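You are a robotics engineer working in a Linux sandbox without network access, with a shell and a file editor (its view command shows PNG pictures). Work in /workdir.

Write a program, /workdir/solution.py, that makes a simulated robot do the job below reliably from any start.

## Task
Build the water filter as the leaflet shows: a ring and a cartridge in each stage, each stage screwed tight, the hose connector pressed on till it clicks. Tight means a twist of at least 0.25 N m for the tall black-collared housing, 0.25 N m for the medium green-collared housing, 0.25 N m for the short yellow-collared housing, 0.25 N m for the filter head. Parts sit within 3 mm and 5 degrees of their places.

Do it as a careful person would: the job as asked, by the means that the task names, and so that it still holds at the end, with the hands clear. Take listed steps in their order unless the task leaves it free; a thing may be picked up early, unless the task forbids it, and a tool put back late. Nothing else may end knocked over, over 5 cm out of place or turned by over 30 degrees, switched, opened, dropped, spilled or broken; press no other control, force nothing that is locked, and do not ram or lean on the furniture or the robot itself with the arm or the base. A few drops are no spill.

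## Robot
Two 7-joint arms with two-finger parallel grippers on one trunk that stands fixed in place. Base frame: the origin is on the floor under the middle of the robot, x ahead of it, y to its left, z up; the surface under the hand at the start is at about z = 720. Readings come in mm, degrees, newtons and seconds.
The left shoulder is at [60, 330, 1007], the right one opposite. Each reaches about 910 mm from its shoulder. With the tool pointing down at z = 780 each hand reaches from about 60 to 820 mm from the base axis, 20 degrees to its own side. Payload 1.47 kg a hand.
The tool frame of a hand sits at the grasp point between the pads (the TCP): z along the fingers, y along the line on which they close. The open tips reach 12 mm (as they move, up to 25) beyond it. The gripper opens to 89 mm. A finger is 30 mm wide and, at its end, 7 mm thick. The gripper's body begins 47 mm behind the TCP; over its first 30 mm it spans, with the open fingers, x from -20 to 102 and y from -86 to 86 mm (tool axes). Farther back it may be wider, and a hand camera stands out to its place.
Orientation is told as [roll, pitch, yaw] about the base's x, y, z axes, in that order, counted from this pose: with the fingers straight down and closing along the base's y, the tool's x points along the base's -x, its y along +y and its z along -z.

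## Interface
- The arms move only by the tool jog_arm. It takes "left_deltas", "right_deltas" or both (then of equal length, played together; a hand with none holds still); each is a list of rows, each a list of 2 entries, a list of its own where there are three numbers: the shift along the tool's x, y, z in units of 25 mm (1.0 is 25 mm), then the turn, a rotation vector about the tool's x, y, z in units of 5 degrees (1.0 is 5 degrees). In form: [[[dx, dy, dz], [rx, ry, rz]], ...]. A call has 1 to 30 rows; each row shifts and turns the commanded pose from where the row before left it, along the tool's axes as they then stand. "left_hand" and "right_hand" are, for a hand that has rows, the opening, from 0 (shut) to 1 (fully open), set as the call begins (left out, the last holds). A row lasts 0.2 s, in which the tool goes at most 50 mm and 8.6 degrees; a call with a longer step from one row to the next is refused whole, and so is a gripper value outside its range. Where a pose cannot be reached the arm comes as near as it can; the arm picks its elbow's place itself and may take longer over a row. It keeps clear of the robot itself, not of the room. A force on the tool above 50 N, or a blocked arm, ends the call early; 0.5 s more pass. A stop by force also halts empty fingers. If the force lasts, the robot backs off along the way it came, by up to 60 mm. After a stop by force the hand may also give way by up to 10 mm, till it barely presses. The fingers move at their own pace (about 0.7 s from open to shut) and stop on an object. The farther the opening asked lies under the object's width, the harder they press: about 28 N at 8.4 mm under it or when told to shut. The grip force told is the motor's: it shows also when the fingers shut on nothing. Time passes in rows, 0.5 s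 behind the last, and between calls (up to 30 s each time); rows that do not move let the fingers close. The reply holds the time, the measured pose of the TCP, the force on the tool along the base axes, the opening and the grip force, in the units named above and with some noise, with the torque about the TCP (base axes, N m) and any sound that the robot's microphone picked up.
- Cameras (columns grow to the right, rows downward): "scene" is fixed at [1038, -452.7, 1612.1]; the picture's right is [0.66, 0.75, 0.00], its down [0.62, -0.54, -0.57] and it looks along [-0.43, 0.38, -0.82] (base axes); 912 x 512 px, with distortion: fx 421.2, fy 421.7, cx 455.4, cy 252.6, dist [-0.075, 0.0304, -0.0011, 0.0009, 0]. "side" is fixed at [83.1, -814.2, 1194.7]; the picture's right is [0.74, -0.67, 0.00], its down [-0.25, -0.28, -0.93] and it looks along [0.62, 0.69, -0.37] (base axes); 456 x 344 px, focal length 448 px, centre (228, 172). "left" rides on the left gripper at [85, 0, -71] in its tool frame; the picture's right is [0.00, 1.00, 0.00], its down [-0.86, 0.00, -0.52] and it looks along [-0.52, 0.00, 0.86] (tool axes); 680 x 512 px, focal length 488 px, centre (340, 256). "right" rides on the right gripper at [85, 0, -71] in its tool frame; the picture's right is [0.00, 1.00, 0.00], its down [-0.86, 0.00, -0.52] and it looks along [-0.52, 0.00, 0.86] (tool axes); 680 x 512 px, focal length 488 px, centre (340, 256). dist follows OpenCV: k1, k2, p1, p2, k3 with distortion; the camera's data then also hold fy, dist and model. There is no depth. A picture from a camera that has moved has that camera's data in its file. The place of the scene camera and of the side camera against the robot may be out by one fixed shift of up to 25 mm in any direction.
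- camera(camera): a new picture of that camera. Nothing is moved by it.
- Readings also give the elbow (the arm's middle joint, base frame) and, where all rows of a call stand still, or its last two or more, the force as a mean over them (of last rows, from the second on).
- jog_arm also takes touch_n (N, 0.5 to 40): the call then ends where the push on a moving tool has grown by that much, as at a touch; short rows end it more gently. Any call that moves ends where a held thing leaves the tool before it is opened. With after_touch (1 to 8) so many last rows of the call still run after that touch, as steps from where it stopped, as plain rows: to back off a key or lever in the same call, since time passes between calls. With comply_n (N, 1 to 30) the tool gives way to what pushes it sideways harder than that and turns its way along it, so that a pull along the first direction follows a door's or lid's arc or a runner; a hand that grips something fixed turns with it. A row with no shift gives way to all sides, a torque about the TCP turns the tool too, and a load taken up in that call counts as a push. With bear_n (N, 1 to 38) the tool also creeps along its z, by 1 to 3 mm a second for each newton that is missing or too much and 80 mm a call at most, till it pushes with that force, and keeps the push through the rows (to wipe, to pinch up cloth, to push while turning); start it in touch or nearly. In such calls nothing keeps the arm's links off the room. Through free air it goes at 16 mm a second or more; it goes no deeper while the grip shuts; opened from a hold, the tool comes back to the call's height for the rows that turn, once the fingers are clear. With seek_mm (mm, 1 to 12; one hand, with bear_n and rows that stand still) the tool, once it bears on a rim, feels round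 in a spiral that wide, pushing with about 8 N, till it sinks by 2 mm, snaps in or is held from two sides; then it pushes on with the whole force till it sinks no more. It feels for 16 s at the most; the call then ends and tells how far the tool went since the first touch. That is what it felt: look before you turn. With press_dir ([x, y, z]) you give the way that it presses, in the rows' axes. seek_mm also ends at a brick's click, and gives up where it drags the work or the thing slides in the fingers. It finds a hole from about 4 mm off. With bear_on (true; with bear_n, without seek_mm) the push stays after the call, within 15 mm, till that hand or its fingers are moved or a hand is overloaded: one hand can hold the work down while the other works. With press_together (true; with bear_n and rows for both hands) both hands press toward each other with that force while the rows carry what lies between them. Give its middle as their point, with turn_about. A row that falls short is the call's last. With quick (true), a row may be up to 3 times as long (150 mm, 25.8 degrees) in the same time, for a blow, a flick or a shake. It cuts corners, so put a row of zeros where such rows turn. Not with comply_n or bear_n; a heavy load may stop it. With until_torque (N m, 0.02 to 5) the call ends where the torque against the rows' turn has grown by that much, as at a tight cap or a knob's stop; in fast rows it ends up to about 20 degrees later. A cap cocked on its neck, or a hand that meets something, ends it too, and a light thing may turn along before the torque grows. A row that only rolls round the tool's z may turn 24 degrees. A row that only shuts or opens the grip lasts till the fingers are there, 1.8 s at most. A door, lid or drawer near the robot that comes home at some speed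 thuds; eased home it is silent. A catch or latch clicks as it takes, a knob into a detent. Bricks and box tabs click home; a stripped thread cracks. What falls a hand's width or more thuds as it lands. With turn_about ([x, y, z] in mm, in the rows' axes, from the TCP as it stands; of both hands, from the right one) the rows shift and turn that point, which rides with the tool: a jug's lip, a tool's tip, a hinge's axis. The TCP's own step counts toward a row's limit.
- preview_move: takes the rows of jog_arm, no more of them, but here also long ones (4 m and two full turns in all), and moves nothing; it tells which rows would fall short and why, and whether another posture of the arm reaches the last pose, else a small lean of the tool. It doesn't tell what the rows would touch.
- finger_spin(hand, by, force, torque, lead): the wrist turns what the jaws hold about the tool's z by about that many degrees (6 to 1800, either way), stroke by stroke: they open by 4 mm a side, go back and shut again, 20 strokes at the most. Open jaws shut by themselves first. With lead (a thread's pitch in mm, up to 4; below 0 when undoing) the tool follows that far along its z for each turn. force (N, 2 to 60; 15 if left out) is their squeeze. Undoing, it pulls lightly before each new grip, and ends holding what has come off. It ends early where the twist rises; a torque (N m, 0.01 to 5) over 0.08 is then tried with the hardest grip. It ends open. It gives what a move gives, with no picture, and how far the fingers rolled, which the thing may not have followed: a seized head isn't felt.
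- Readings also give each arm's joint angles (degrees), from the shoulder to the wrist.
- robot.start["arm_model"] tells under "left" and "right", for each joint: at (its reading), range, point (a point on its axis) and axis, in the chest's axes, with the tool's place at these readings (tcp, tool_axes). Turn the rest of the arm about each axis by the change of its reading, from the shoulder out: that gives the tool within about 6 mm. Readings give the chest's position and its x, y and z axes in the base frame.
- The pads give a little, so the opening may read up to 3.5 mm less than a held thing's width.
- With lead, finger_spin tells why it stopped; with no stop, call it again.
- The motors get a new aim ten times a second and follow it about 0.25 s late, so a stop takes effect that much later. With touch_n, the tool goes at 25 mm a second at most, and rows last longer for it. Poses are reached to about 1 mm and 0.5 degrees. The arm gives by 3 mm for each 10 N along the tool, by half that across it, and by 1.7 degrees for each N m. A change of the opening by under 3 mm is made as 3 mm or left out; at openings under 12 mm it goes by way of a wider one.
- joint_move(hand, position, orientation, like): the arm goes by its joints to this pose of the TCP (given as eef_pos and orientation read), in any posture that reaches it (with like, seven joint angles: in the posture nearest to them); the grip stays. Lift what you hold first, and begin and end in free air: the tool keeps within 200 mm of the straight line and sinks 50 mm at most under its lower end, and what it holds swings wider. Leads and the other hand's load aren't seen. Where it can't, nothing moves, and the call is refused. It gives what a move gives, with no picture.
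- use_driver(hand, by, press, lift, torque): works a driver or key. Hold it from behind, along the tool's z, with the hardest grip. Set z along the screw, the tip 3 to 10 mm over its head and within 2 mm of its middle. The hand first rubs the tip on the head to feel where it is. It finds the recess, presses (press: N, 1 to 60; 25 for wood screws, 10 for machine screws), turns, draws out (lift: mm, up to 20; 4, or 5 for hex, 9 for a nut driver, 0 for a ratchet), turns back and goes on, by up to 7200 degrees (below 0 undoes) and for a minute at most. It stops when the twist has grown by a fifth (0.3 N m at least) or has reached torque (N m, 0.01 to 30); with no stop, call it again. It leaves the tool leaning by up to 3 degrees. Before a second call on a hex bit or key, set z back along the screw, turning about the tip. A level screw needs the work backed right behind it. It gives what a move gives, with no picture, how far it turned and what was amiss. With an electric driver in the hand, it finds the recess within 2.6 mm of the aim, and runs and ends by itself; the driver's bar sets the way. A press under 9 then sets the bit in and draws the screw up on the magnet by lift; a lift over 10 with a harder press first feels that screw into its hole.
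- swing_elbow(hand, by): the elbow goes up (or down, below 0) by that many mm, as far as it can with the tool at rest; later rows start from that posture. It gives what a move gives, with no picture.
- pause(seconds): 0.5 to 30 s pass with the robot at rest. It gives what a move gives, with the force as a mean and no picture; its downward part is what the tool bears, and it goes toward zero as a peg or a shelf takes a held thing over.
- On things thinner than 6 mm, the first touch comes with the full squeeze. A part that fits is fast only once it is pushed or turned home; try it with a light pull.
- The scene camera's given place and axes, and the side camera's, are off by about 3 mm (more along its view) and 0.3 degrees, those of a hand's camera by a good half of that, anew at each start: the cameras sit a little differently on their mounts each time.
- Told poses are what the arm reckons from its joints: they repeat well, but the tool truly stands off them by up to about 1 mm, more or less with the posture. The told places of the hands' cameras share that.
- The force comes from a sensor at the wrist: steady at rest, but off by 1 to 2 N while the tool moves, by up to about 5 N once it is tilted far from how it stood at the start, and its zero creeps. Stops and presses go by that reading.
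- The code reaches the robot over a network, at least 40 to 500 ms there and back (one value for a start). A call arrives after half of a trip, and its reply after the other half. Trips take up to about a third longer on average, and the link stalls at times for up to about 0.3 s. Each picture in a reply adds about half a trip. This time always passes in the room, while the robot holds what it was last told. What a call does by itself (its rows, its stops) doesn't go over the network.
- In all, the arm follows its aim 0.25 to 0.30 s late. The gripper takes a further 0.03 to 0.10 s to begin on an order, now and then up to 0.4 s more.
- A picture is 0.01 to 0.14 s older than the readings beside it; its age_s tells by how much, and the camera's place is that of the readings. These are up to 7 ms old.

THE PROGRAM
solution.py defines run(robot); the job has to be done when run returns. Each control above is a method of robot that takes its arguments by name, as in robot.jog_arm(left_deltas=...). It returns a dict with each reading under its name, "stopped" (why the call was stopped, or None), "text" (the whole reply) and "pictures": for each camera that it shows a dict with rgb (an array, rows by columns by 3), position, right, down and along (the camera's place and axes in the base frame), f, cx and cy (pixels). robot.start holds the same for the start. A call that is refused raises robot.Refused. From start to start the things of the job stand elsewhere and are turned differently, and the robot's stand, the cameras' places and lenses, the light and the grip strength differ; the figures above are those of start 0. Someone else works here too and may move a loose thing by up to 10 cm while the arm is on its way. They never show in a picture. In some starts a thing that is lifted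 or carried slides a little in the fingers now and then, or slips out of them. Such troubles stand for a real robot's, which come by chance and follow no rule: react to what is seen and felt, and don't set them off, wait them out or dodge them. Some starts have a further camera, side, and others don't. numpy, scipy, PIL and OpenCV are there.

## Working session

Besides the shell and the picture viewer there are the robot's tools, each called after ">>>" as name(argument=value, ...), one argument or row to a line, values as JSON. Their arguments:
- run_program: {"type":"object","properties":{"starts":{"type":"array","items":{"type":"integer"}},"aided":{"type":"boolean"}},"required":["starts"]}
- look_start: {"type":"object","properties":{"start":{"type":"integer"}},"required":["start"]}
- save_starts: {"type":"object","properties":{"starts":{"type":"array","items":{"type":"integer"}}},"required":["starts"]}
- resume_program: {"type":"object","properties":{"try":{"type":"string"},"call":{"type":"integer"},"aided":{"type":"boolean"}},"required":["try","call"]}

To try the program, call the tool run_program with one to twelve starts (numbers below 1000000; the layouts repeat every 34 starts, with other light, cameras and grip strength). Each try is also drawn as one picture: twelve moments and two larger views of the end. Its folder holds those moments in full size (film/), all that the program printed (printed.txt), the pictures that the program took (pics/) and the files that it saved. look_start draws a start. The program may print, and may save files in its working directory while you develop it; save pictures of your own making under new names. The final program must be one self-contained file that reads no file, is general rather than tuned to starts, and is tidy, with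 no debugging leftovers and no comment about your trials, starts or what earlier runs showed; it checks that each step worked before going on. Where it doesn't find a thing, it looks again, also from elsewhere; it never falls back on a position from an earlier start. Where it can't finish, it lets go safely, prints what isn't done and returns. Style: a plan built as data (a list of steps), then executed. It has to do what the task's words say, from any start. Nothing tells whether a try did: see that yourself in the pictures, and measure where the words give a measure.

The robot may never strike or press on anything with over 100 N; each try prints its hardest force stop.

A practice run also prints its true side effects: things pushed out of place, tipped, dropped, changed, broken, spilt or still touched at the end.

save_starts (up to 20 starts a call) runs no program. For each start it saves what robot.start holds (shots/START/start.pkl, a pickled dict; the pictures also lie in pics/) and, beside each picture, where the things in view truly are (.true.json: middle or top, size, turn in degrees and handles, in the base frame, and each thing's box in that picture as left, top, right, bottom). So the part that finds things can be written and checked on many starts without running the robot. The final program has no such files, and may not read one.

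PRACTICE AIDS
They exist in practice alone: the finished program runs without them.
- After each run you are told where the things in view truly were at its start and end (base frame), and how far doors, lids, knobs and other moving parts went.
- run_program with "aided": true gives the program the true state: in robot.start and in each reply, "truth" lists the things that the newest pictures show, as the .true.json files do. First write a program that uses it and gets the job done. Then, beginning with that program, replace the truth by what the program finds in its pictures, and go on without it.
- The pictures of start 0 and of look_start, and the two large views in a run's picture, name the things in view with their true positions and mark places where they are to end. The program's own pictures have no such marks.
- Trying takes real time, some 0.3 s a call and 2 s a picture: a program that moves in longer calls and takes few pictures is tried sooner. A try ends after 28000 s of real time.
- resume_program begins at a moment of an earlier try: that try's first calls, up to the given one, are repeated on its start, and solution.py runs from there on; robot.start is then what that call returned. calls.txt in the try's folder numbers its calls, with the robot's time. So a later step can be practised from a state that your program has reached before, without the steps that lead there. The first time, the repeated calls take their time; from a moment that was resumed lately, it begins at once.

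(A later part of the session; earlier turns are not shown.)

```bash
cd /workdir; sed -n 640,1210p solution.py
```

```text
    return error


# -------------------------------------------------------------------- arms

FULL_OPENING = 89.0
WRIST_TO_TCP, NEAR_REACH, FAR_REACH = 247.0, 305.0, 715.0
STILL = [[0.0, 0.0, 0.0], [0.0, 0.0, 0.0]]
GIVE = np.array([0.18, 0.18, 0.42])


def tip_reach(opening):
    """How far the finger tips stand beyond the TCP at this opening."""
    return float(np.sqrt(55.0 ** 2 - ((opening - 18.0) / 2) ** 2) - 30.0)


class Link:
    """The robot, with its latest readings and what it has heard."""

    def __init__(self, robot):
        self.robot = robot
        self.readings = robot.start
        self.heard = ""

    def call(self, control, **arguments):
        try:
            self.readings = getattr(self.robot, control)(**arguments)
        except self.robot.Refused as refusal:
            raise Trouble(f"{control} was refused: {refusal}") from refusal
        self.heard += str(self.readings.get("heard") or "")
        return self.readings


class Chain:
    """Kinematics of one arm, for choosing poses that it can reach."""

    def __init__(self, start, side):
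        model = start["arm_model"][side]
        origin, axes = np.array(start["chest position"]), np.array(start["chest axes"])
        self.zero = np.array(model["at"], float)
        self.low, self.high = np.array(model["range"], float).T
        self.points = np.array(model["point"]) @ axes + origin
        self.axes = unit(np.array(model["axis"]) @ axes)
        self.tcp = np.array(model["tcp"]) @ axes + origin
        self.tool = (np.array(model["tool_axes"]) @ axes).T
        self.shoulder = self.points[0]

    def forward(self, joints):
        """The tool's place and axes, and their change per radian of each joint."""
        steps = Rotation.from_rotvec(self.axes * (joints - self.zero)[:, None], degrees=True)
        rot, shift, points, axes = np.eye(3), np.zeros(3), [], []
        for step, point, axis in zip(steps.as_matrix(), self.points, self.axes):
            points.append(rot @ point + shift)
            axes.append(rot @ axis)
            rot = rot @ step
            shift = points[-1] - rot @ point
        tcp = rot @ self.tcp + shift
        return tcp, rot @ self.tool, np.hstack([np.cross(axes, tcp - points) / 300, axes]).T

    def follow(self, joints, pos, rot):
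        """Joint angles near the given ones for a pose, the last one unwrapped; or None."""
        joints = np.array(joints, float)
        low, high = self.low[:6] + [5, 5, 5, 30, 5, 5], self.high[:6] - 5
        for _ in range(40):
            tcp, tool, jacobian = self.forward(joints)
            error = np.r_[(pos - tcp) / 300, np.radians(rotvec(rot @ tool.T))]
            if length(error) < 0.003:
                return joints
            step = np.degrees(jacobian.T @ np.linalg.solve(
                jacobian @ jacobian.T + 1e-3 * np.eye(6), error))
            joints += step * min(1.0, 20 / np.abs(step).max())
            joints[:6] = np.clip(joints[:6], low, high)
        return None

    def posture(self, pos, rot):
        """Joint angles for a pose with the elbow up and room at the wrist; or None."""
        wrist = pos - WRIST_TO_TCP * rot[:, 2] - self.shoulder
        if not NEAR_REACH + 20 < length(wrist) < FAR_REACH + 45:
            return None
        joints = np.array([bearing(wrist) * np.sign(self.axes[0, 2]), 20, 0, 100, 0, 60, 0], float)
        tool = self.forward(joints)[1]
        joints = self.follow(joints, pos, swing(tool[:, 2], rot[:, 2]) @ tool)
        if joints is None:
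            return None
        joints[6] += self.roll_sign * rotvec(self.forward(joints)[1].T @ rot)[2]
        joints[6] = (joints[6] + 180) % 360 - 180
        return joints if abs(joints[6]) < self.high[6] - 8 else None

    @property
    def roll_sign(self):
        return np.sign(self.axes[6] @ self.tool[:, 2])


class Arm:
    """One arm: its readings and its moves."""

    def __init__(self, link, side):
        self.link, self.side = link, side
        self.sign = 1 if side == "left" else -1
        self.chain = Chain(link.robot.start, side)
        self.camera_error = np.zeros(6)
        self.rest = np.array([370.0, 400.0 * self.sign, 1020.0])
        self.aim = self.pos, self.rot

    def read(self, name):
        return np.array(self.link.readings[f"{self.side}_{name}"], float)

    @property
    def pos(self):
        return self.read("eef_pos")

    @property
    def rot(self):
        told = Rotation.from_euler("xyz", self.read("orientation"), degrees=True)
        return told.as_matrix() @ FINGERS_DOWN

    @property
    def opening(self):
        return float(self.read("width"))

    @property
    def force(self):
        return self.read("contact_force")

    @property
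    def twist(self):
        """The torque against a clockwise turn, seen from above."""
        return float(self.read("ft_torque")[2])

    def outward(self, point):
        """The bearing of a point from the shoulder."""
        return bearing(point - self.chain.shoulder)

    def facing(self, point, offset=-60.0):
        """Fingers-down axes at a point, with the camera turned by offset from straight outward."""
        return downward(self.outward(point) + offset)

    def within_reach(self, pos, rot):
        """The place, moved toward the shoulder or away from it till it is reached with these axes."""
        wrist = pos - WRIST_TO_TCP * rot[:, 2] - self.chain.shoulder
        limits = np.sqrt(np.maximum(np.square([NEAR_REACH, FAR_REACH]) - wrist[2] ** 2, 0))
        out = length(wrist[:2])
        return pos + (np.clip(out, *limits) - out) * heading(bearing(wrist))

    def jog(self, rows, opening=None, **options):
        if opening is not None:
            options[f"{self.side}_hand"] = float(np.clip(opening / FULL_OPENING, 0, 1))
        reply = self.link.call("jog_arm", **{f"{self.side}_deltas": rows}, **options)
        if reply["stopped"] or "out of reach" in reply["text"]:
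            self.aim = self.pos, self.rot
            return reply
        pos, rot = self.aim
        for shift, twist in np.array(rows):
            pos, rot = pos + 25 * rot @ shift, rot @ turn(twist, 5 * length(twist))
        self.aim = pos, rot
        return reply

    def grip(self, opening):
        """Takes the fingers to an opening; once more if a stop by force has halted them."""
        if self.jog([STILL] * 3, opening)["stopped"]:
            self.jog([STILL] * 3, opening)

    def line(self, pos, rot, step, spin):
        """Poses along a straight line, rolling the way round that the wrist has room for."""
        pos0, rot0 = self.aim
        lean = rotvec(swing(rot0[:, 2], rot[:, 2]))
        roll = rotvec((turn(lean, length(lean)) @ rot0).T @ rot)[2]

        def poses(count):
            return [(pos0 + (pos - pos0) * t, turn(lean, length(lean) * t) @ rot0 @ turn(UP, roll * t))
                    for t in np.linspace(0, 1, count + 1)[1:]]

        if abs(roll) + length(lean) > 10:
            joints = self.read("joint angles")
            for pose in poses(6):
                reached = self.chain.follow(joints, *pose)
                joints = joints if reached is None else reached
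            if abs(joints[6]) > 178:
                roll -= 360 * np.sign(joints[6]) * self.chain.roll_sign
        turning = np.hypot(roll, length(lean))
        return poses(int(np.ceil(max(length(pos - pos0) / step, turning / spin, 1))))

    def can_follow(self, poses):
        """Whether the joints have room for a path from the present posture."""
        joints = self.read("joint angles")
        for pose in poses:
            joints = self.chain.follow(joints, *pose)
            if joints is None or abs(joints[6]) > 166:
                return False
        return True

    def follow(self, poses, opening=None, touch=None):
        """Takes the commanded pose through the poses. Returns whether a touch ended that."""
        rows = [[(r0.T @ (p1 - p0) / 25).tolist(), (rotvec(r0.T @ r1) / 5).tolist()]
                for (p0, r0), (p1, r1) in zip([self.aim] + poses, poses)] + [STILL] * 2
        options = {"touch_n": touch} if touch else {}
        for first in range(0, len(rows), 30):
            stopped = self.jog(rows[first:first + 30], opening, **options)["stopped"]
            if stopped and touch:
                self.jog([STILL] * 3)
                return True
            if stopped:
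                raise Trouble(f"the {self.side} arm was stopped: {stopped}")
        return False

    def shift(self, pos, rot=None, step=35.0, spin=8.0, **options):
        return self.follow(self.line(pos, self.aim[1] if rot is None else rot, step, spin), **options)

    def reach(self, pos, rot, within=3.0):
        """Corrects what is left of a move, to within so many mm and degrees."""
        for tries_left in (2, 1, 0):
            miss = max(length(self.pos - pos), length(rotvec(self.rot.T @ rot)))
            if miss > within and tries_left:
                self.aim = self.pos, self.rot
                self.shift(pos, rot)
        if miss > max(within, 3.0):
            raise Trouble(f"the {self.side} arm fell short of {np.round(pos)}")

    def move(self, pos, rot, within=3.0, **options):
        """Goes straight through free air to a pose."""
        self.shift(pos, rot, **options)
        self.reach(pos, rot, within)

    def bear(self, force):
        """Pushes into what the tool touches, or gives way to it, till the force on it reads so."""
        for _ in range(6):
            if length(self.force - force) > 2.0:
                self.shift(self.aim[0] + np.clip((self.force - force) * GIVE, -8, 8), step=3.0)

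    def wrist_room(self, way):
        """How far the hand can roll clockwise (way 1) or back (way -1)."""
        return 168 - way * self.chain.roll_sign * self.read("joint angles")[6]

    def roll(self, degrees, step, pitch=0.0, press=0.0, **options):
        """Rolls the hand clockwise along a thread, while it is commanded deeper by press."""
        count = int(np.ceil(abs(degrees) / step))
        rows = [[[0.0, 0.0, pitch * degrees / 360 / count / 25], [0.0, 0.0, degrees / count / 5]]] * count
        into, out = ([[0.0, 0.0, way * press / 25], [0.0, 0.0, 0.0]] for way in (1, -1))
        return self.jog([into] + rows + [out] if press else rows + [STILL] * 2, **options)["stopped"]

    def repose(self, pos, rot):
        """Goes to a pose by the joints, ending with the elbow up."""
        joints = self.chain.posture(pos, rot)
        if joints is None:
            raise Trouble(f"the {self.side} arm cannot reach {np.round(pos)}")
        told = Rotation.from_matrix(rot @ FINGERS_DOWN).as_euler("xyz", degrees=True)
        self.link.call("joint_move", hand=self.side, position=pos.tolist(),
                       orientation=told.tolist(), like=joints.tolist())
        self.aim = pos, rot


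# ------------------------------------------------------- room and planning

FOOT_BULK = Shape("foot", ((0, 14, 0, 96), (14, 48, 0, 64), (48, 52, 0, 27.5), (52, 65, 0, 21.2)))
RAILS = Shape("rails", ((-8, 0, 0, 42),))
RING_OFFSET = 22.8
BOARD_TOP, RIM_TOP = TABLE + 10, TABLE + 17.5
BACKDROP = np.radians(36)


def bulk(part):
    """The part with all that sticks out of it."""
    return replace(part, shape=FOOT_BULK) if part.shape is FOOT else part


def clearance(points, parts):
    """How far the points stay from the parts, up to 50."""
    low, high = points.min(0) - 130, points.max(0) + 130
    return min([part.gap(points) for part in parts
                if (low < part.base).all() and (part.base < high).all()] + [50.0])


def box_points(low, high, spacing):
    counts = np.ceil(np.subtract(high, low) / spacing).astype(int) + 1
    indices = np.indices(counts).reshape(3, -1).T
    indices = indices[((indices == 0) | (indices == counts - 1)).any(1)]
    return low + indices / (counts - 1) * np.subtract(high, low)


@lru_cache
def hand_points(opening):
    """Points on the fingers, and points on the rest of the hand, in the tool frame."""
    span = max(opening / 2 + 42, 62)
    fingers = [box_points(low, high, 8) for low, high in finger_boxes(opening)]
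    rest = [box_points([-20, -span, -110], [20, span, -47], 14),
            box_points([20, -55, -110], [102, 55, -47], 14),
            box_points([-48, -60, -290], [48, 60, -110], 24)]
    for side in (-1, 1):
        corners = [[-18, side * (opening / 2 + 8), -47], [18, side * (opening / 2 + 30), -20]]
        rest.append(box_points(*np.sort(corners, 0), 12))
    return np.vstack(fingers), np.vstack(rest)


@dataclass(frozen=True, eq=False)
class Grasp:
    """A pose of the tool, the width of what it holds there, and how wide it opens for that.

    A part held from above can be fitted. Else it is stood up first, or laid where that can be done.
    """

    pos: np.ndarray
    rot: np.ndarray
    width: float
    opening: float
    from_above: bool = False
    cost: float = 0.0
    lays: bool = False

    def landing_axis(self, part):
        """The axis with which the part is set down."""
        if not self.lays:
            return UP
        return unit(at_height(part.axis if part.tilt < 135 else -self.rot[:, 2], 0))

    def likeness(self, pos, rot):
        """How nearly another pose puts the fingers at the same places: 0 to 1."""
        apart = (length(pos - self.pos) + 20 * length(rot[:, 2] - self.rot[:, 2])
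                 + self.opening / 2 * length(np.cross(rot[:, 1], self.rot[:, 1])))
        return max(1 - apart / 25, 0)


class Room:
    """What stands on the table, and where that leaves room for the hands.

    The strip in front of the parts is bare. Beside and behind them unknown things may stand.
    """

    def __init__(self, parts):
        self.loose, self.stack, self.misses, self.mirages = list(parts), [], [], []
        self.rails = [Part(RAILS, part.base) for part in parts if part.shape is RING]
        centres = np.array([part.centre for part in parts if part.shape is not CONNECTOR])
        self.front = min(part.centre[0] for part in parts) - 55
        self.sides = centres[:, 1].min() - 90, centres[:, 1].max() + 90
        self.back = max(self.depth(part) for part in parts)
        self.outposts = [part.centre[:2] for part in parts if part.shape is CONNECTOR]

    @staticmethod
    def depth(part):
        """Where the foot of a board would be that leans back and just touches the part."""
        x, _, z = part.outside(bulk(part).shape.hull).T
        return (x - (z - TABLE) * np.tan(BACKDROP)).max()

    @property
    def skyline(self):
        """The height of the tallest loose part."""
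        return max([part.outside(part.shape.hull)[:, 2].max() for part in self.loose] + [RIM_TOP])

    def others(self, part):
        return [other for other in self.loose + self.stack if other is not part]

    def update(self, old, new):
        self.loose = [part for part in self.loose if part is not old] + ([new] if new else [])

    def widen(self, part):
        """Notes that nothing unknown stands where this part surely is."""
        self.back = max(self.back, self.depth(part))
        if not self.sides[0] + 70 < part.centre[1] < self.sides[1] - 70:
            self.outposts.append(part.centre[:2])

    def gap(self, points, skip=None):
        """How far the points stay from the known things and all that may stick out of them."""
        return clearance(points, map(bulk, self.others(skip) + self.rails))

    def margin(self, points):
        """How far the points stay from where unknown things may stand."""
        x, y, z = points.T
        aside = np.min([np.maximum(self.sides[0] - y, y - self.sides[1])]
                       + [np.hypot(x - u, y - v) - 90 for u, v in self.outposts], axis=0)
        beyond = np.maximum(x - self.back, aside)
        clear = (z - TABLE) * np.sin(BACKDROP) - beyond * np.cos(BACKDROP)
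        return np.maximum(clear, z - TABLE - 220).min()

    def headroom(self, points, top=RIM_TOP):
        """How far the points stay above the table, and above the board and the tray."""
        return (points[:, 2] - np.where(points[:, 0] < self.front, TABLE, top)).min()

    def risk(self, pos, rot, opening, part):
        """A cost for having the open hand round a part in this pose; infinite if it would hit."""
        fingers, rest = (points @ rot.T + pos for points in hand_points(round(opening)))
        floor, height = fingers[:, 2].min() - part.lowest, self.headroom(rest)
        if floor < (-1 if part.shape is RING else 2) or height < 6:
            return np.inf
        tips = fingers + 6 * UP if part.shape is RING else fingers
        near, wide = self.gap(tips, part), min(self.gap(rest, part), bulk(part).gap(rest))
        margins = self.margin(fingers), self.margin(rest)
        if wide < 4 or min(margins) < -25 or near < 1 and clearance(tips, self.others(part)) < 1:
            return np.inf
        lacks = (6 - near if near >= 1 else 12, 15 - wide, 15 - height, 1 - margins[0], 2 - margins[1],
                 min(2 - self.headroom(fingers), 3), -self.headroom(fingers, BOARD_TOP))
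        return (float(np.maximum(lacks, 0) @ (0.3, 0.1, 0.1, 0.4, 0.25, 0.3, 0.25))
                + sum(2.5 * miss.likeness(pos, rot) for miss in self.misses))

    def next_push(self, foot):
        """The foot's next move toward its place in front: first out from among the parts, then aside."""
        place = np.clip([self.front - 105, foot.base[1]], [385, -20], [460, 70])
        for axis, left in zip(np.eye(3), place - foot.base[:2]):
            if abs(left) > 15:
                return axis * left / np.ceil(abs(left) / 135)
        return np.zeros(3)

    def spots(self, arm, near):
        """Bare places in front, the nearest to a point first."""
        xs = np.arange(self.front - 45, max(self.front - 130, 360), -35)
        ys = np.arange(self.sides[0] + 90, self.sides[1] - 70, 30)
        spots = [np.array([x, y, TABLE]) for x, y in product(xs, ys)]
        spots = [spot for spot in spots if self.gap(circle(30, 8, 12) + spot) > 25
                 and 330 < length(at_height(arm.chain.shoulder, TABLE) - spot) < 600]
        return sorted(spots, key=lambda spot: length(spot - near))


def strain(arm, pos, rot):
    """A cost for the arm's posture at a pose; infinite out of reach, or close to the resting arm."""
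    apart = length((pos - WRIST_TO_TCP * rot[:, 2] - arm.rest * [1, -1, 1])[:2])
    joints = arm.chain.posture(pos + 12 * heading(arm.outward(pos)), rot)
    if joints is None or abs(joints[6]) > 160 or apart < 220:
        return np.inf
    _, _, _, elbow, forearm, wrist, roll = joints
    return (abs(forearm) / 150 + max(abs(wrist - 70) - 35, 0) / 40 + max(20 - wrist, 0) / 8
            + max(elbow - 145, 0) / 10 + abs(roll + 120 * arm.chain.roll_sign) / 400
            + max(abs(roll) - 130, 0) / 60 + max(300 - apart, 0) / 50)


def top_grasps(part):
    """Grasps along the part's axis."""
    height, width = part.shape.hold
    axis = part.axis if part.tilt > 8 else UP
    base = at_height(part.base, TABLE) if part.shape is FOOT else part.base
    pos = base + height * part.axis + tip_reach(width) * axis
    for yaw, slack in product(range(0, 360, 10) if part.tilt < 40 else (), (16, 9)):
        yield Grasp(pos, swing(UP, axis) @ downward(yaw), width, width + slack, True, (16 - slack) / 14)


def wall_grasps(ring):
    """Grasps of a ring's wall.

    A level one is best taken between the rails that it lies on. A leaning one is taken
    where it is highest, or with the hand leaning too.
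    """
    width, leaning = RING.hold[1], ring.tilt > 4
    axis = ring.axis * np.sign(ring.axis[2]) if leaning else UP
    tilt, downhill = angle(axis, UP), heading(bearing(axis))
    leans = [0] * (tilt < 30) + [min(tilt, 50)] * leaning
    for lean, yaw, side in product(leans, range(0, 360, 10), (1, -1)):
        rot = turn(np.cross(UP, downhill), lean) @ downward(yaw)
        outward = unit(side * rot[:, 1] - side * (rot[:, 1] @ axis) * axis)
        depth = 2 + 10 * abs(rot[:, 0] @ axis)
        pos = ring.centre + RING_OFFSET * outward + (depth - tip_reach(width)) * rot[:, 2]
        cost = 1.5 if lean else 3 * (1 + outward @ downhill) if leaning else 0.8 * abs(outward[0])
        if cost < 2:
            yield Grasp(pos, rot, width, width + 9, True, cost)


def side_grasps(part, rot):
    """Grasps with the given tool axes that close across the part, or on its two ends."""
    shape = part.shape
    if abs(rot[:, 1] @ part.axis) > 0.9:
        for x, depth in product((0, -8, 8), (3, 7)):
            pos = part.centre - rot @ [x, 0, tip_reach(shape.height) - depth]
            yield Grasp(pos, rot, shape.height, shape.height + 11, cost=1.5 - depth / 14)
        return
    heights = np.arange(0.5, shape.height)
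    radii = np.array([max((r for low, high, _, r in shape.sizes if low < z < high), default=0)
                      for z in heights])
    for radius in {round(r) for r in radii if 10 < r < 30}:
        zone = np.abs(radii - radius) < 1.1
        width = 2 * radii[zone].max()
        closed = hand_points(round(width + 2))[0]
        for height, x, depth in product(np.percentile(heights[zone], (20, 50, 80)), (0, -9, 9), (3.5, 8)):
            pos = part.at(height) - rot @ [x, 0, tip_reach(width) - depth]
            sideways, _, deep = ((part.at(heights[:, None]) - pos) @ rot).T
            between = (np.abs(sideways) < 15) & (deep < tip_reach(width))
            touching = heights[zone & (np.abs(sideways) < 14) & (deep < tip_reach(width) - 2)]
            if (len(touching) >= 6 and radii[between].max() <= width / 2
                    and bulk(part).gap(closed @ rot.T + pos) > 0):
                lever = abs(touching.mean() - 0.5 * shape.height) * np.sin(np.radians(part.tilt))
                cost = max(16 - len(touching), 0) / 8 + (8 - depth) / 10 + lever / 30
                yield Grasp(pos, rot, width, width + 12, cost=cost)


def side_axes(part):
    """Tool axes from which the part might be taken other than along its axis."""
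    approaches = [-UP] + [turn(heading(yaw), lean) @ -UP
                          for lean, yaw in product((10, 20, 30, 40, 55), range(0, 360, 15))]
    if part.lying:
        approaches += [turn(np.cross(UP, part.axis), -lean) @ -part.axis
                       for lean in (30, 35, 40, 50, 55, 60, 90)]
    for z in approaches:
        if 8 < angle(z, part.axis) < 172:
            pairs = [(unit(np.cross(part.axis, z)), z)]
            if part.shape.height < 52 and abs(z @ part.axis) < 0.1:
                pairs.append((part.axis, unit(z - (z @ part.axis) * part.axis)))
            for (y, along), sign in product(pairs, (1, -1)):
                yield np.column_stack([np.cross(sign * y, along), sign * y, along])


def turned(part, grasp, axis):
    """The held part and the tool's pose when the part is set down at the origin with that axis."""
    held, rot = part.seen_from(grasp.pos, grasp.rot), swing(part.axis, axis) @ grasp.rot
    goal = resting(part.shape, axis, TABLE)
    return goal, goal.base - rot @ held.base, rot


def hand_heights(pos, rot, opening):
    """How far the fingers and the rest of the hand are above the table."""
    return [(points @ rot[2]).min() + pos[2] - TABLE for points in hand_points(round(opening))]


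def landing_risk(part, grasp):
    """A cost for how near the hand comes to the table when it sets the part down."""
    fingers, rest = hand_heights(*turned(part, grasp, grasp.landing_axis(part))[1:], grasp.opening)
    if fingers < 1.5 or rest < 8:
        return np.inf
    return (max(18 - rest, 0) / 8 + max(5 - fingers, 0) / 3
            + (part.shape in CARTRIDGES and fingers < SOCKET + 2))


def best_top_grasp(room, arm, part):
    options = [replace(grasp, cost=grasp.cost + room.risk(grasp.pos, grasp.rot, grasp.opening, part))
               for grasp in (wall_grasps if part.shape is RING else top_grasps)(part)]
    best = None
    for grasp in sorted(options, key=lambda grasp: grasp.cost):
        if grasp.cost < (best.cost if best else np.inf):
            cost = (grasp.cost + strain(arm, grasp.pos - 40 * grasp.rot[:, 2], grasp.rot)
                    + length(rotvec(arm.rot.T @ grasp.rot)) / 200)
            if cost < (best.cost if best else np.inf):
                best = replace(grasp, cost=cost)
    return best


def best_pushing_grasp(room, arm, foot):
    """The best grasp of the foot's neck with one finger behind it, so that it can't roll out."""
    way, (height, width), options = room.next_push(foot), FOOT.hold, []
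    for side, lean in product((90, -90), (0, -8, 8, -16, 16) if way.any() else ()):
        rot = turn(way, lean) @ downward(bearing(way) + side)
        pos = at_height(foot.top, TABLE + height + abs(lean) / 6) - tip_reach(width) * rot[:, 2]
        cost = (abs(lean) / 8 + length(rotvec(arm.rot.T @ rot)) / 200
                + room.risk(pos, rot, width + 16, foot)
                + strain(arm, pos - 40 * rot[:, 2], rot) + strain(arm, pos + way, rot))
        if cost < np.inf:
            options.append(Grasp(pos, rot, width, width + 16, True, cost))
    return min(options, key=lambda grasp: grasp.cost, default=None)


def best_side_grasp(room, arm, part, lays):
    """The best grasp after which the part can be stood up, or laid down."""
    best, limit = None, 12.0
    options = [(angle(rot[:, 2], -UP) / 25 + length(rotvec(arm.rot.T @ rot)) / 300, rot)
               for rot in side_axes(part)]
    for cost, rot in sorted(options, key=lambda option: option[0]):
        landing = swing(part.axis, Grasp(part.centre, rot, 0, 0, lays=lays).landing_axis(part)) @ rot
        if cost > limit or angle(landing[:, 2], -UP) > 62:
            continue
        cost += strain(arm, part.centre - 25 * rot[:, 2], rot)
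        for grasp in side_grasps(part, rot) if cost < limit else ():
            grasp = replace(grasp, lays=lays)
            total = cost + grasp.cost + landing_risk(part, grasp)
            if total < limit:
                total += room.risk(grasp.pos, rot, grasp.opening, part)
            if total < limit:
                best, limit = replace(grasp, cost=total), total
    return best


def uprighting_cost(room, arm, part):
    """A cost for taking a lying part from its top's side, to stand it up."""
    y = unit(np.cross(UP, part.axis))
    rot = turn(y, 30) @ downward(bearing(-part.axis))
    risk = room.risk(part.centre - 22 * rot[:, 2], rot, 2 * part.shape.radius + 12, part)
    return min(risk + strain(arm, part.centre - 110 * rot[:, 2], rot), 20)
```

```bash
cd /workdir; sed -n 1210,1575p solution.py
```

```text
def landings(room, arm, part, grasp, axis):
    """Ways to set the grasped part down in front, best first: the part there, and the tool's pose."""
    goal, pos, rot = turned(part, grasp, axis)
    fingers, rest = hand_heights(pos, rot, grasp.opening)
    lift, options = max(2.5 - fingers, 6.5 - rest, 0) * UP, []
    for (rank, spot), yaw in product(enumerate(room.spots(arm, part.centre)[:24]), range(-180, 180, 20)):
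        spin, shift = turn(UP, yaw), at_height(spot, 0)
        placed, pose = goal.moved(shift, spin), (shift + lift + spin @ pos, spin @ rot)
        cost = rank / 12 + abs(yaw) / 300 + room.risk(*pose, grasp.opening, placed)
        if cost < np.inf:
            cost += strain(arm, pose[0] - 25 * pose[1][:, 2], pose[1])
            cost += uprighting_cost(room, arm, placed) if grasp.lays else 0
            options.append((cost, goal.moved(shift + lift, spin), *pose))
    return [option[1:] for option in sorted(options, key=lambda option: option[0]) if option[0] < np.inf]


def choose_grasp(room, arm, part):
    """The grasp that leads soonest to having the part in the hand from above, or None."""
    grasp = part.shape is FOOT and best_pushing_grasp(room, arm, part) or best_top_grasp(room, arm, part)
    if grasp or part.shape is RING:
        return grasp
    grasp = best_side_grasp(room, arm, part, False) if part.tilt < 135 else None
    if part.tilt < 45 or grasp and (grasp.cost < 5.5 or part.centre[0] < room.front):
        return grasp
    return best_side_grasp(room, arm, part, True) or grasp


# ------------------------------------------------- looking, taking, leaving

PARTS_AREA, WHOLE_TABLE = ((470, 900), (-440, 500)), ((260, 950), (-560, 600))
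SURVEY_HEIGHT = 1070.0


def around(point, reach):
    return tuple((middle - reach, middle + reach) for middle in point[:2])


def centred(held):
    """A part in the tool frame, as the closing fingers square it up between them."""
    return replace(held, base=held.base * [1, 0, 1], axis=unit(held.axis * [1, 0, 1]))


class Worker:
    """Finds the parts, takes them up and sets them down, with one arm at a time."""

    def __init__(self, robot):
        self.link = Link(robot)
        self.arms = Arm(self.link, "left"), Arm(self.link, "right")
        self.room = self.grasp = self.held = None
        self.surveys = 0

    # ---- moving about

    def park(self):
        """Takes the arm to its side, and brings its elbow back up if that has wandered."""
        arm = self.arm
        pose = arm.rest, arm.facing(arm.rest)
        try:
            self.travel(*pose, 8.0)
        except Trouble:
            arm.shift(at_height(arm.pos, max(arm.pos[2], SURVEY_HEIGHT)), arm.rot)
            arm.repose(*pose)
        if np.abs(arm.read("joint angles") - arm.chain.posture(*pose)).max() > 20:
            arm.repose(*pose)

    def use(self, arm):
        """Goes on with this arm, after taking the other one out of its way."""
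        if arm is not self.arm:
            self.park()
            self.arm = arm

    def raised(self, pos, rot, floor):
        """The lowest place over pos where the hand and its load are clear of things and of the floor."""
        cloud = np.vstack(hand_points(round(self.arm.opening)))[::2]
        if self.held:
            cloud = np.vstack([cloud, self.held.outside(self.held.shape.hull)])
        cloud = cloud @ rot.T + pos
        rise = max(floor + 10 - cloud[:, 2].min(), 0)
        while self.room.gap(cloud + rise * UP) < 12 or self.room.margin(cloud + rise * UP) < 0:
            rise += 6
        return pos + rise * UP

    def travel(self, pos, rot, within=3.0, opening=None):
        """Goes to a pose, rising over whatever stands on the way and no higher."""
        arm = self.arm
        poses = [arm.aim] + [(arm.within_reach(*pose), pose[1]) for pose in arm.line(pos, rot, 30.0, 8.0)]
        heights, rows = np.array([place[2] for place, _ in poses]), np.arange(len(poses))
        for row in rows[1:-1] if self.room else ():
            clear = self.raised(*poses[row], self.room.skyline)[2]
            if clear > poses[row][0][2]:
                heights = np.maximum(heights, clear - 20 * np.maximum(abs(rows - row) - 2, 0))

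        def climb(place, axes, height):
            steps = int(np.ceil((height - place[2]) / 25))
            return [(at_height(place, z), axes) for z in np.linspace(place[2], height, max(steps, 0) + 1)]

        over = [(at_height(place, height), axes) for (place, axes), height in zip(poses, heights)]
        path = climb(*poses[0], heights[0])[1:] + over[1:] + climb(pos, rot, heights[-1])[:0:-1]
        arm.follow([(arm.within_reach(*pose), pose[1]) for pose in path] + [(pos, rot)], opening)
        arm.reach(pos, rot, within)

    # ---- looking

    def picture(self):
        arm = self.arm
        reply = self.link.robot.camera(camera=arm.side)
        return Picture(reply["pictures"][arm.side], arm.pos, arm.rot, arm.opening, arm.camera_error)

    def view(self, pos, rot, opening=None):
        """A picture from a pose, or from as near to it as is free and in reach."""
        for _ in range(2):
            pos = self.raised(self.arm.within_reach(pos, rot), rot, self.room.skyline)
        self.travel(pos, rot, 8.0, opening)
        return self.picture()

    def views(self, pos, rot, opening=None):
        """Two pictures of what the fingers would reach in a pose: from aside, then from behind."""
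        aside = min((pos + rot @ [0, y, -95] for y in (55, -55)),
                    key=lambda place: length(place - self.arm.chain.shoulder))
        return [self.view(aside, rot, opening), self.view(pos - 70 * rot[:, 2], rot)]

    def survey(self, pictures=()):
        """Looks over the table for all parts that are not built in; each time from other places."""
        rows = ((500.0, 340.0), (590.0, 400.0))[self.surveys % 2] if self.surveys else (540.0,)
        pictures, shapes, room = list(pictures), list(KIT), self.room
        for arm in sorted(self.arms, key=lambda arm: arm is not self.arm):
            self.use(arm)
            for x, y in product(rows, (0.0, 150.0, 300.0)):
                pos = np.array([x, 30 + arm.sign * (70 + y), SURVEY_HEIGHT])
                self.travel(pos, arm.facing(pos, 20 * arm.sign), 8.0, FULL_OPENING)
                pictures.append(self.picture())
        self.surveys += 1
        if room:
            checked = [fit(part, pictures, FREE, 3.0) for part in room.loose]
            room.loose = [part for part in checked if doubted(part, room.mirages).score > CONFIRMED]
            known = room.stack + room.loose
            for part in known:
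                if part.shape in shapes:
                    shapes.remove(part.shape)
            parts = identify(shapes, pictures, WHOLE_TABLE, known, room.mirages)
            room.loose += parts
        else:
            parts = identify(shapes, pictures, PARTS_AREA)
            if len(parts) <= len(shapes) / 2:
                raise Trouble("the parts are not to be seen")
            self.room = Room(parts)

    def find(self, shape):
        """The nearest loose part of a shape."""
        if not self.room or all(part.shape is not shape for part in self.room.loose):
            self.survey()
        parts = [part for part in self.room.loose if part.shape is shape]
        if not parts:
            raise Trouble(f"the {shape.name} is not to be seen")
        return min(parts, key=lambda part: length(part.centre[:2]))

    def recognise(self, part, pictures, known_as=None):
        """A part as all the pictures show it near its supposed place, or None."""
        others = [other for other in self.room.others(known_as or part)
                  if length(other.centre - part.centre) < 130]
        seen = align(part, pictures, FREE, 6.0, others)
        if seen.score < 0.72:
            fits = [align(guess, pictures, FREE, 10.0, others) for guess in leanings(part)]
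            seen = likeliest([seen] + fits)
        scores = [align(seen, [picture], LEVEL, 0.8, others).score for picture in pictures]
        if part.shape is RING and colour_match(seen, pictures, others=others)[0] < 0.5:
            return None
        return seen if seen.score > ALIGNED + 0.08 and min(scores) > ALIGNED else None

    def search(self, part):
        """Looks round the place where a part was supposed to be, then over the whole table."""
        room, pictures = self.room, []
        for y in (-50, 50):
            aside = turn(UP, self.arm.outward(part.centre)) @ [-65, y, 0]
            pos = at_height(part.centre + aside, TABLE + 240)
            pictures.append(self.view(pos, self.arm.facing(pos, -35), FULL_OPENING))
        found = identify([part.shape], pictures, WHOLE_TABLE, room.others(part), room.mirages)
        room.mirages.append(part)
        if found and found[0].score > CONFIRMED:
            room.update(part, found[0])
            if length((found[0].centre - part.centre)[:2]) < 100:
                room.widen(found[0])
        else:
            room.update(part, None)
            self.survey(pictures)

    # ---- taking

    @property
    def holding(self):
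        return self.held is not None and abs(self.arm.opening - self.grasp.width) < 5

    def plan_grasp(self, part):
        """Goes on with an arm that can take the part and returns its grasp; else with the nearer one."""
        arms = sorted(self.arms, key=lambda arm: length(part.centre - arm.chain.shoulder))
        for arm in arms:
            if grasp := choose_grasp(self.room, arm, part):
                self.use(arm)
                return grasp
        self.use(arms[0])
        return None

    @contextmanager
    def trying(self, grasp):
        """If what follows goes wrong, poses like that of this grasp are avoided from then on."""
        try:
            yield
        except Trouble:
            self.room.misses.append(grasp)
            raise

    def locate(self, shape):
        """Finds a part and looks at it from near by. Returns it, and a grasp of it or None."""
        supposed = self.find(shape)
        if grasp := self.plan_grasp(supposed):
            with self.trying(grasp):
                part = self.recognise(supposed, self.views(grasp.pos, grasp.rot, grasp.opening))
            if part:
                self.room.update(supposed, part)
                self.room.widen(part)
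                return part, choose_grasp(self.room, self.arm, part)
            self.room.mirages.append(supposed)
        self.search(supposed)
        return supposed, None

    def approach(self, part, grasp):
        """Brings the open fingers just short of a part. Returns whether it is still there."""
        arm, along = self.arm, grasp.rot[:, 2]
        over = self.raised(grasp.pos - 60 * along, grasp.rot, TABLE)
        self.travel(over, grasp.rot, opening=grasp.opening)
        if arm.shift(grasp.pos - 28 * along, step=5.0, touch=6.0):
            raise Trouble(f"the hand met something over the {part.shape.name}")
        arm.reach(grasp.pos - 28 * along, grasp.rot, 0.5)
        last = align(part, [self.picture()], LEVEL, 3.0, self.room.others(part))
        if last.score > ALIGNED and length(last.centre - part.centre) < 2.5:
            return True
        arm.shift(grasp.pos - 70 * along)
        return False

    def straddle(self, part, grasp):
        """Takes the open fingers down round a part, narrowing them if one lands on a rim beside it.

        For a ring the tips are set on what it lies on, or it would be squeezed out under them.
        """
        arm, along = self.arm, grasp.rot[:, 2]
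        if not arm.shift(grasp.pos - 5 * along, step=3.0, touch=4.0):
            arm.shift(grasp.pos, step=1.0, touch=3.0)
        if 2.0 < (grasp.pos - arm.pos) @ along < 8.0 and part.shape is not RING:
            arm.shift(arm.aim[0] - 2 * along, opening=grasp.width + 4)
            arm.shift(grasp.pos, grasp.rot, step=1.0, touch=3.0)
        if (grasp.pos - arm.pos) @ along > 2.5:
            raise Trouble(f"the fingers met something on their way to the {part.shape.name}")
        if part.shape is RING:
            arm.shift(arm.aim[0] + 3 * along, step=1.0)

    def pinch(self, part, grasp):
        """Closes the fingers on a part."""
        arm = self.arm
        arm.grip(grasp.width - 10)
        if not -4.5 < arm.opening - grasp.width < 3.0:
            arm.grip(grasp.opening)
            raise Trouble(f"the fingers did not close on the {part.shape.name}")
        held = part.seen_from(arm.pos, arm.rot)
        if part.shape is RING and held.axis[2] > 0:
            held = replace(held, base=held.top, axis=-held.axis)
        elif part.shape is not RING and abs(held.axis[1]) < 0.5:
            held = centred(held)
        self.grasp, self.held = grasp, held
        self.room.update(part, None)

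    def seize(self, part, grasp):
        """Closes the fingers on a part where it stands. Returns whether it was still there."""
        with self.trying(grasp):
            if not self.approach(part, grasp):
                return False
            self.straddle(part, grasp)
            self.pinch(part, grasp)
        return True

    def take(self, shape):
        """Picks a part up."""
        for _ in range(4):
            part, grasp = self.locate(shape)
            if grasp and self.seize(part, grasp):
                self.arm.shift(self.arm.aim[0] + 28 * UP, step=7.0)
                self.check_hold(self.picture())
                return
        raise Trouble(f"the fingers can't be brought to the {shape.name}")

    def check_hold(self, picture):
        """Notes how the part has slid or swung in the fingers. Returns whether the picture shows that."""
        shape = self.held.shape
        if not self.holding:
            raise Trouble(f"the {shape.name} has slipped out of the fingers")
        expected = self.held.moved(picture.pos, picture.rot)
        seen = align(expected, [picture], FREE, 3.0)
        if seen.score < 0.62:
            pads = UP * (tip_reach(self.grasp.width) - 2 if shape is RING else 16)
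            guesses = [self.held.moved(pads - turn([0, 1, 0], lean) @ pads, turn([0, 1, 0], lean))
                       for lean in (0, -12, 12, -25, 25)]
            if shape is RING:
                squared = swing(self.held.axis, -UP)
                guesses.append(self.held.moved(pads - squared @ pads, squared))
            fits = [align(guess.moved(picture.pos - slide * UP, picture.rot), [picture], FREE, 5.0)
                    for guess, slide in product(guesses, (0, 6))]
            seen = likeliest([seen] + fits)
        if seen.score > ALIGNED:
            self.held = seen.seen_from(picture.pos, picture.rot)
        return seen.score > ALIGNED

    def fetch(self, shape):
        """Takes a part from above, after standing it up in front if it can't be taken so where it is."""
        for _ in range(10):
            if not self.holding:
                self.take(shape)
            elif self.grasp.from_above:
                return
            else:
                self.set_down()
        raise Trouble(f"the {shape.name} could not be stood up")

    # ---- leaving

    def pose_for(self, goal, rot):
        """The tool's pose, with axes near rot, that puts the held part at the goal."""
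        axis = rot @ self.held.axis
        if goal.shape is not RING or angle(axis, goal.axis) > 6:
            rot = swing(axis, goal.axis) @ rot
        return goal.base - rot @ self.held.base, rot

    def height_over(self, goal):
        """How far the held part is above the goal."""
        if not self.holding:
            raise Trouble(f"the {goal.shape.name} has slipped out of the fingers")
        return self.held.moved(self.arm.pos, self.arm.rot).centre[2] - goal.centre[2]

    def lower(self, goal, rot, beyond, slow=12.0):
        """Lowers the held part, slowly at the end, till it touches or is beyond the goal."""
        arm = self.arm
        pos, rot = self.pose_for(goal, rot)
        if not arm.shift(pos + slow * UP, rot, step=4.0, touch=4.0):
            arm.reach(pos + slow * UP, rot, 0.3)
            arm.shift(pos - beyond * UP, rot, step=1.5, touch=5.0)

    def let_go(self):
        """Opens the fingers and draws them back. The part counts as loose. Returns it."""
        arm = self.arm
        part, self.held = self.held.moved(arm.pos, arm.rot), None
        self.room.update(None, part)
        arm.grip(self.grasp.opening)
        arm.shift(arm.aim[0] - 45 * arm.rot[:, 2], step=12.0)
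        return part

    def set_down(self):
        """Sets the held part down on the table in front: as was planned, else as it hangs."""
        arm, room = self.arm, self.room
        part = self.held.moved(arm.pos, arm.rot)
        grasp = replace(self.grasp, pos=arm.pos, rot=arm.rot)
        options = (landings(room, arm, part, grasp, grasp.landing_axis(part))
                   or landings(room, arm, part, grasp, part.axis))
        if not options:
            raise Trouble(f"there is no place to set the {part.shape.name} down")
        easy = ((goal, pos, rot) for goal, pos, rot in options[:30]
                if arm.can_follow(arm.line(pos + 70 * UP, rot, 40.0, 12.0)))
```

```bash
cd /workdir; sed -n 1575,1930p solution.py
```

```text
                if arm.can_follow(arm.line(pos + 70 * UP, rot, 40.0, 12.0)))
        goal, pos, rot = next(easy, options[0])
        with self.trying(replace(grasp, pos=pos, rot=rot)):
            self.travel(pos + 26 * UP, rot)
            shown = self.check_hold(self.picture())
            self.lower(goal, rot, 14.0)
            if self.height_over(goal) > 6 and shown:
                raise Trouble(f"something is in the way of the {part.shape.name}")
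        self.let_go()


# ---------------------------------------------------------------- building

TIGHT, TIGHT_ENOUGH = 0.5, 0.38
HARDEST_PRESS = 46.0
# Heights on the head: where the connector sits, and where the spigot ends.
SPIGOT_FOOT, SPIGOT_TOP = 29.0, HEAD.height


def tower(parts):
    """Parts that stand on one axis, as one part."""
    shape = parts[0].shape
    for part in parts[1:]:
        shape = shape.topped(part.shape, part.base[2] - parts[0].base[2])
    return Part(shape, parts[0].base)


class Builder(Worker):
    """The steps of the leaflet."""

    @property
    def crown(self):
        """The uppermost body of the filter, and the ring and the cartridge on it."""
        stack = self.room.stack
        return stack[max(i for i, part in enumerate(stack) if part.shape not in (RING, *CARTRIDGES)):]

    def seat(self, shape):
        """Where a part belongs on the filter as far as it is built."""
        body = self.crown[0]
        if shape is CONNECTOR:
            return Part(shape, body.at(SPIGOT_FOOT))
        depth = SHOULDER if shape is RING else SOCKET if shape in CARTRIDGES else THREAD_START
        return Part(shape, body.top - depth * UP)

    def track(self, pictures, others=()):
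        """Notes where the pictures show the filter. Returns whether they show it."""
        crown = tower(self.crown)
        seen = align(crown, pictures, LEVEL, 5.0, others)
        if seen.score > ALIGNED:
            self.room.stack = [part.moved(seen.base - crown.base, np.eye(3)) for part in self.room.stack]
        return seen.score > ALIGNED

    def search_filter(self):
        """Looks for the filter from farther off and from several sides, when it is not where it stood."""
        room, whole = self.room, tower(self.room.stack)
        stance = replace(whole, base=whole.base * UP)
        for offset, y in product((-60, 20, -140), (-100, 100)):
            rot = self.arm.facing(whole.base, offset)
            pictures = [self.view(whole.top + rot @ [45, y, -170], rot)]
            guesses = sweep([stance], pictures, around(whole.base, 140), 6)
            fits = [fit(guess, pictures, LEVEL, 5.0) for guess in guesses]
            fits = [part for part in fits if clearance(part.at(30)[None], room.loose) > 10]
            seen = likeliest([stance] + fits)
            if seen.score > GLIMPSED + 0.03:
                room.stack = [part.moved(seen.base - whole.base, np.eye(3)) for part in room.stack]
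                return
        raise Trouble("the filter is not to be seen")

    def hover(self, shape):
        """Carries the held part over its seat, seeing both in one picture. Returns the tool's axes."""
        arm = self.arm
        for _ in range(3):
            top = tower(self.room.stack).top
            rot = arm.facing(top)
            pos, rot = self.pose_for(Part(shape, top + 16 * UP), rot)
            picture = self.view(pos + rot @ [-40, 0, 0], rot)
            if not self.check_hold(picture):
                raise Trouble(f"the {shape.name} is not to be seen in the fingers")
            if self.track([picture], [self.held.moved(picture.pos, picture.rot)]):
                pos, rot = self.pose_for(self.seat(shape), rot)
                arm.move(at_height(pos, arm.aim[0][2]), rot, 1.5, step=12.0)
                return rot
            self.search_filter()
        raise Trouble("the filter is not to be seen from near by")

    def insert(self, shape, rim):
        """Lowers the held part past a rim so high over its seat, feeling round if it catches."""
        arm, rot = self.arm, self.hover(shape)
        free, past = arm.force, max(rim - 5, 2.5)
        for aside in (np.zeros(3), *(1.2 * heading(yaw) for yaw in (0, 180, 90, 270))):
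            goal = self.seat(shape).moved(aside, np.eye(3))
            self.lower(goal, rot, 5.0, max(rim + 4, 10))
            if self.height_over(goal) > past:
                arm.bear(free + 8 * UP)
                arm.bear(free)
            if self.height_over(goal) <= past:
                return
        raise Trouble(f"the {shape.name} caught on the rim")

    def examine(self, part):
        """Looks at a part just left on the filter. Builds it in if it is seated, else returns it."""
        top = at_height(self.crown[0].base, max(part.top[2], self.crown[0].top[2]))
        pictures = self.views(top, self.arm.facing(top), 60.0)
        seen = self.recognise(self.seat(part.shape), pictures, part) or self.recognise(part, pictures)
        self.track(pictures, [seen or part])
        seat = self.seat(part.shape)
        play = 4.0 if part.shape in CARTRIDGES else 2.6
        if seen and length((seen.centre - seat.centre) * [1, 1, 0.8]) < play and seen.tilt < 4.5:
            self.room.update(part, None)
            self.room.stack.append(seat)
            self.track(pictures)
            return None
        self.room.update(part, seen or part)
        return seen or part

    # ---- the steps

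    def look_for(self, shape):
        """Brings both arms to their sides, elbows up, and looks over the table."""
        for arm in self.arms:
            arm.repose(arm.rest, arm.facing(arm.rest))
        self.find(shape)

    def set_out(self, shape):
        """Slides the foot, which is too heavy to lift, to where both arms reach it from above."""
        for _ in range(12):
            foot, grasp = self.locate(shape)
            way = self.room.next_push(foot)
            if grasp and not way.any():
                self.room.update(foot, None)
                self.room.stack = [Part(shape, at_height(foot.base, TABLE))]
                return
            if grasp and self.seize(foot, grasp):
                self.arm.shift(self.arm.aim[0] + way, step=5.0, touch=35.0)
                self.let_go()
        raise Trouble(f"the {shape.name} does not slide to the front")

    def calibrate(self, shape):
        """Learns how each camera sits on its hand, by looking at the foot from all round."""
        if not self.room.stack:
            self.set_out(shape)
        for arm in sorted(self.arms, key=lambda arm: arm is not self.arm):
            self.use(arm)
            foot = self.room.stack[0]
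            pictures = [self.view(foot.top + height * UP, arm.facing(foot.top, offset), FULL_OPENING)
                        for offset, height in ((-40, 60), (-110, 140), (175, 60), (105, 140), (35, 60))]
            if not self.track(pictures[-1:]):
                self.search_filter()
                self.room.update(None, self.room.stack.pop())
                raise Trouble(f"the {shape.name} has moved")
            arm.camera_error = mount_error(self.room.stack[0], pictures)
            self.track(pictures)

    def settle_ring(self):
        """Pushes down a ring that hangs on the uppermost neck. Returns whether one is seated."""
        arm, opening = self.arm, 47.0
        for _ in range(2):
            for ring in self.room.loose:
                if ring.shape is RING and length((ring.base - self.crown[0].base)[:2]) < 4.5:
                    pos = self.seat(RING).top + tip_reach(opening) * UP
                    rot = min((downward(bearing(ring.axis) + side) for side in (90, -90)),
                              key=lambda rot: strain(arm, pos, rot))
                    self.travel(pos + 22 * UP, rot, 0.5, opening)
                    arm.shift(pos, step=1.5, touch=5.0)
                    arm.shift(pos + 60 * UP, step=12.0)
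                    self.examine(ring)
        return self.room.stack[-1].shape is RING

    def lay(self, shape):
        """Drops a ring round the uppermost neck."""
        if not self.holding and self.settle_ring():
            return
        self.fetch(shape)
        rot = self.hover(shape)
        self.lower(Part(shape, self.crown[0].top + 1.0 * UP), rot, 0.0)
        self.grasp = replace(self.grasp, opening=16.0)
        self.examine(self.let_go())
        if not self.settle_ring():
            raise Trouble("the ring does not lie on its shoulder")

    def put(self, shape):
        """Sets a cartridge into the uppermost socket, or a collar onto the uppermost neck."""
        if self.room.stack[-1].shape is shape:
            return
        self.fetch(shape)
        self.insert(shape, SOCKET if shape in CARTRIDGES else THREAD_START)
        if self.examine(self.let_go()):
            raise Trouble(f"the {shape.name} does not sit in its place")

    def tighten(self, press):
        """Turns the gripped part slowly while pressing the filter down. Returns the twist reached."""
        arm, twists = self.arm, [0.0]
        free_force, free_twist = arm.force, arm.twist
        arm.grip(0.0)
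        while arm.wrist_room(1) > 30 and twists[-1] < 0.12:
            arm.bear(free_force + press * UP)
            stopped = arm.roll(min(arm.wrist_room(1) - 25, 84), 3.0, PITCH, until_torque=0.12)
            arm.bear(free_force + press * UP)
            for count in range(16 if stopped else 0):
                arm.roll(min(max((TIGHT - twists[-1]) * 6, 1 + count / 3), 2.5), 1.0)
                twists.append(arm.twist - free_twist)
                tight = min(twists[-2:]) > TIGHT - 0.08 or twists[-1] > TIGHT + 0.1
                if tight or count > 2 and twists[-1] < 0.12:
                    break
        arm.bear(free_force)
        return max(map(min, twists, twists[1:] + twists[-1:]))

    def look_down_on(self, part):
        """The uppermost part as it is seen from above."""
        top = part.top
        pictures = self.views(top, self.arm.facing(top), 60.0)
        seen = self.recognise(part, pictures, self.room.stack[-1])
        if not seen or seen.tilt > 5:
            self.search_filter()
            raise Trouble(f"the {part.shape.name} is not where it was")
        return seen

    def screw(self, shape):
        """Screws the uppermost part down, stroke by stroke, and checks that it went all the way."""
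        arm, (height, width) = self.arm, shape.hold
        part, travel = self.room.stack[-1], THREAD_END - THREAD_START
        seen = self.look_down_on(part)
        down = np.clip(part.base[2] - seen.base[2] - 2, 0, travel)
        pos = at_height(seen.top, part.base[2] - down + height + tip_reach(width))
        lowest = part.base[2] - travel + height + tip_reach(width) - 3
        self.travel(pos + 35 * UP, arm.facing(pos), 0.5, width + 9)
        if arm.shift(pos + UP, step=4.0, touch=4.0):
            raise Trouble(f"the fingers met the {shape.name} too early")
        quick, twist = (0 if down > 1 else 3), 0.0
        for _ in range(7):
            arm.roll(8 - arm.wrist_room(-1), 23.0)
            arm.reach(pos, downward(bearing(-arm.rot[:, 0])), 0.4)
            if quick:
                arm.grip(0.0)
                stopped = arm.roll(min(arm.wrist_room(1), 330), 11.8, PITCH, 5.0, until_torque=0.2)
                quick = 0 if stopped else quick - 1
            else:
                arm.shift(at_height(pos, lowest), step=1.5, touch=4.0)
                twist = self.tighten(12.0 if shape is HEAD else 20.0)
            if abs(arm.opening - width) > 4:
                raise Trouble(f"the fingers lost the {shape.name}")
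            pos = at_height(pos, arm.pos[2] + 0.5)
            arm.grip(width + 9)
            arm.shift(pos)
            if twist > TIGHT_ENOUGH:
                break
        arm.shift(pos + 45 * UP, step=12.0)
        home = replace(part, base=part.base - travel * UP)
        seen = self.look_down_on(home)
        if twist < TIGHT_ENOUGH or seen.base[2] - home.base[2] > 3.0:
            raise Trouble(f"the {shape.name} is not screwed down tight")
        self.room.stack[-1] = home
        print(f"The {shape.name} is tight at {twist:.2f} N m.")

    def press(self, shape):
        """Presses the connector onto the spigot till it clicks."""
        self.fetch(shape)
        arm = self.arm
        free, self.link.heard = arm.force, ""
        self.insert(shape, SPIGOT_TOP - SPIGOT_FOOT)
        for _ in range(30):
            push = arm.force - free
            if "snap" in self.link.heard or push[2] > HARDEST_PRESS:
                break
            step = np.clip((HARDEST_PRESS - push[2]) / 4, 1.0, 3.0)
            arm.shift(arm.aim[0] + at_height(push * GIVE, -step), step=1.5, touch=30.0)
        arm.bear(free)
        clicked = "snap" in self.link.heard
        if not clicked and self.height_over(self.seat(shape)) > 0.5:
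            raise Trouble(f"the {shape.name} did not click")
        if self.examine(self.let_go()):
            raise Trouble(f"the {shape.name} does not sit in its place")
        print(f"The {shape.name} is home, {'with' if clicked else 'without'} a click.")

    # ---- troubles

    def recover(self, keep):
        """Frees the hand after a trouble. With keep, a part held from above stays in it."""
        arm = self.arm
        arm.jog([STILL] * 3)
        if self.held and self.held.shape is FOOT:
            self.let_go()
        elif self.holding:
            arm.shift(arm.aim[0] + 25 * UP, step=8.0)
            if not (keep and self.grasp.from_above):
                self.set_down()
        elif self.held:
            lost, self.held = self.held.moved(arm.pos, arm.rot), None
            arm.shift(arm.aim[0] + 30 * UP, step=12.0)
            self.room.update(None, lost)
            if self.room.stack and length((lost.base - self.crown[0].base)[:2]) < 20:
                self.examine(lost)
            else:
                self.search(lost)
        else:
            if arm.read("finger_force") > 5:
                arm.grip(arm.opening + 12)
            arm.shift(arm.aim[0] - 50 * arm.rot[:, 2], step=12.0)

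    def withdraw(self):
        """Lowers what is still held till it rests, lets go of it and takes the arm aside."""
        try:
            if self.holding:
                self.arm.shift(at_height(self.arm.pos, TABLE + 15), step=4.0, touch=4.0)
                self.let_go()
            self.park()
        except Trouble as trouble:
            print(f"while withdrawing: {trouble}")


# ---------------------------------------------------------------- the plan


def stage(cartridge, cover):
    return [(Builder.lay, RING), (Builder.put, cartridge), (Builder.put, cover), (Builder.screw, cover)]


PLAN = [
    (Builder.look_for, FOOT),
    (Builder.set_out, FOOT),
    (Builder.calibrate, FOOT),
    *stage(CARBON, TALL),
    *stage(ZEOLITE, MEDIUM),
    *stage(FELT, SHORT),
    *stage(MESH, HEAD),
    (Builder.press, CONNECTOR),
]


def attempt(builder, action, shape):
    """Tries a step a few times. Returns whether it worked."""
    for keep in (True, True, False, True, False):
        try:
            action(builder, shape)
            return True
        except Trouble as trouble:
            print(f"{action.__name__} {shape.name}: {trouble}")
        try:
            builder.recover(keep)
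        except Trouble as trouble:
            print(f"while recovering: {trouble}")
    return False


def run(robot):
    builder = Builder(robot)
    left = list(PLAN)
    while left and attempt(builder, *left[0]):
        left.pop(0)
    builder.withdraw()
    if left:
        print("Not done:", ", ".join(f"{action.__name__} {shape.name}" for action, shape in left))
    else:
        print("The filter is built.")
```

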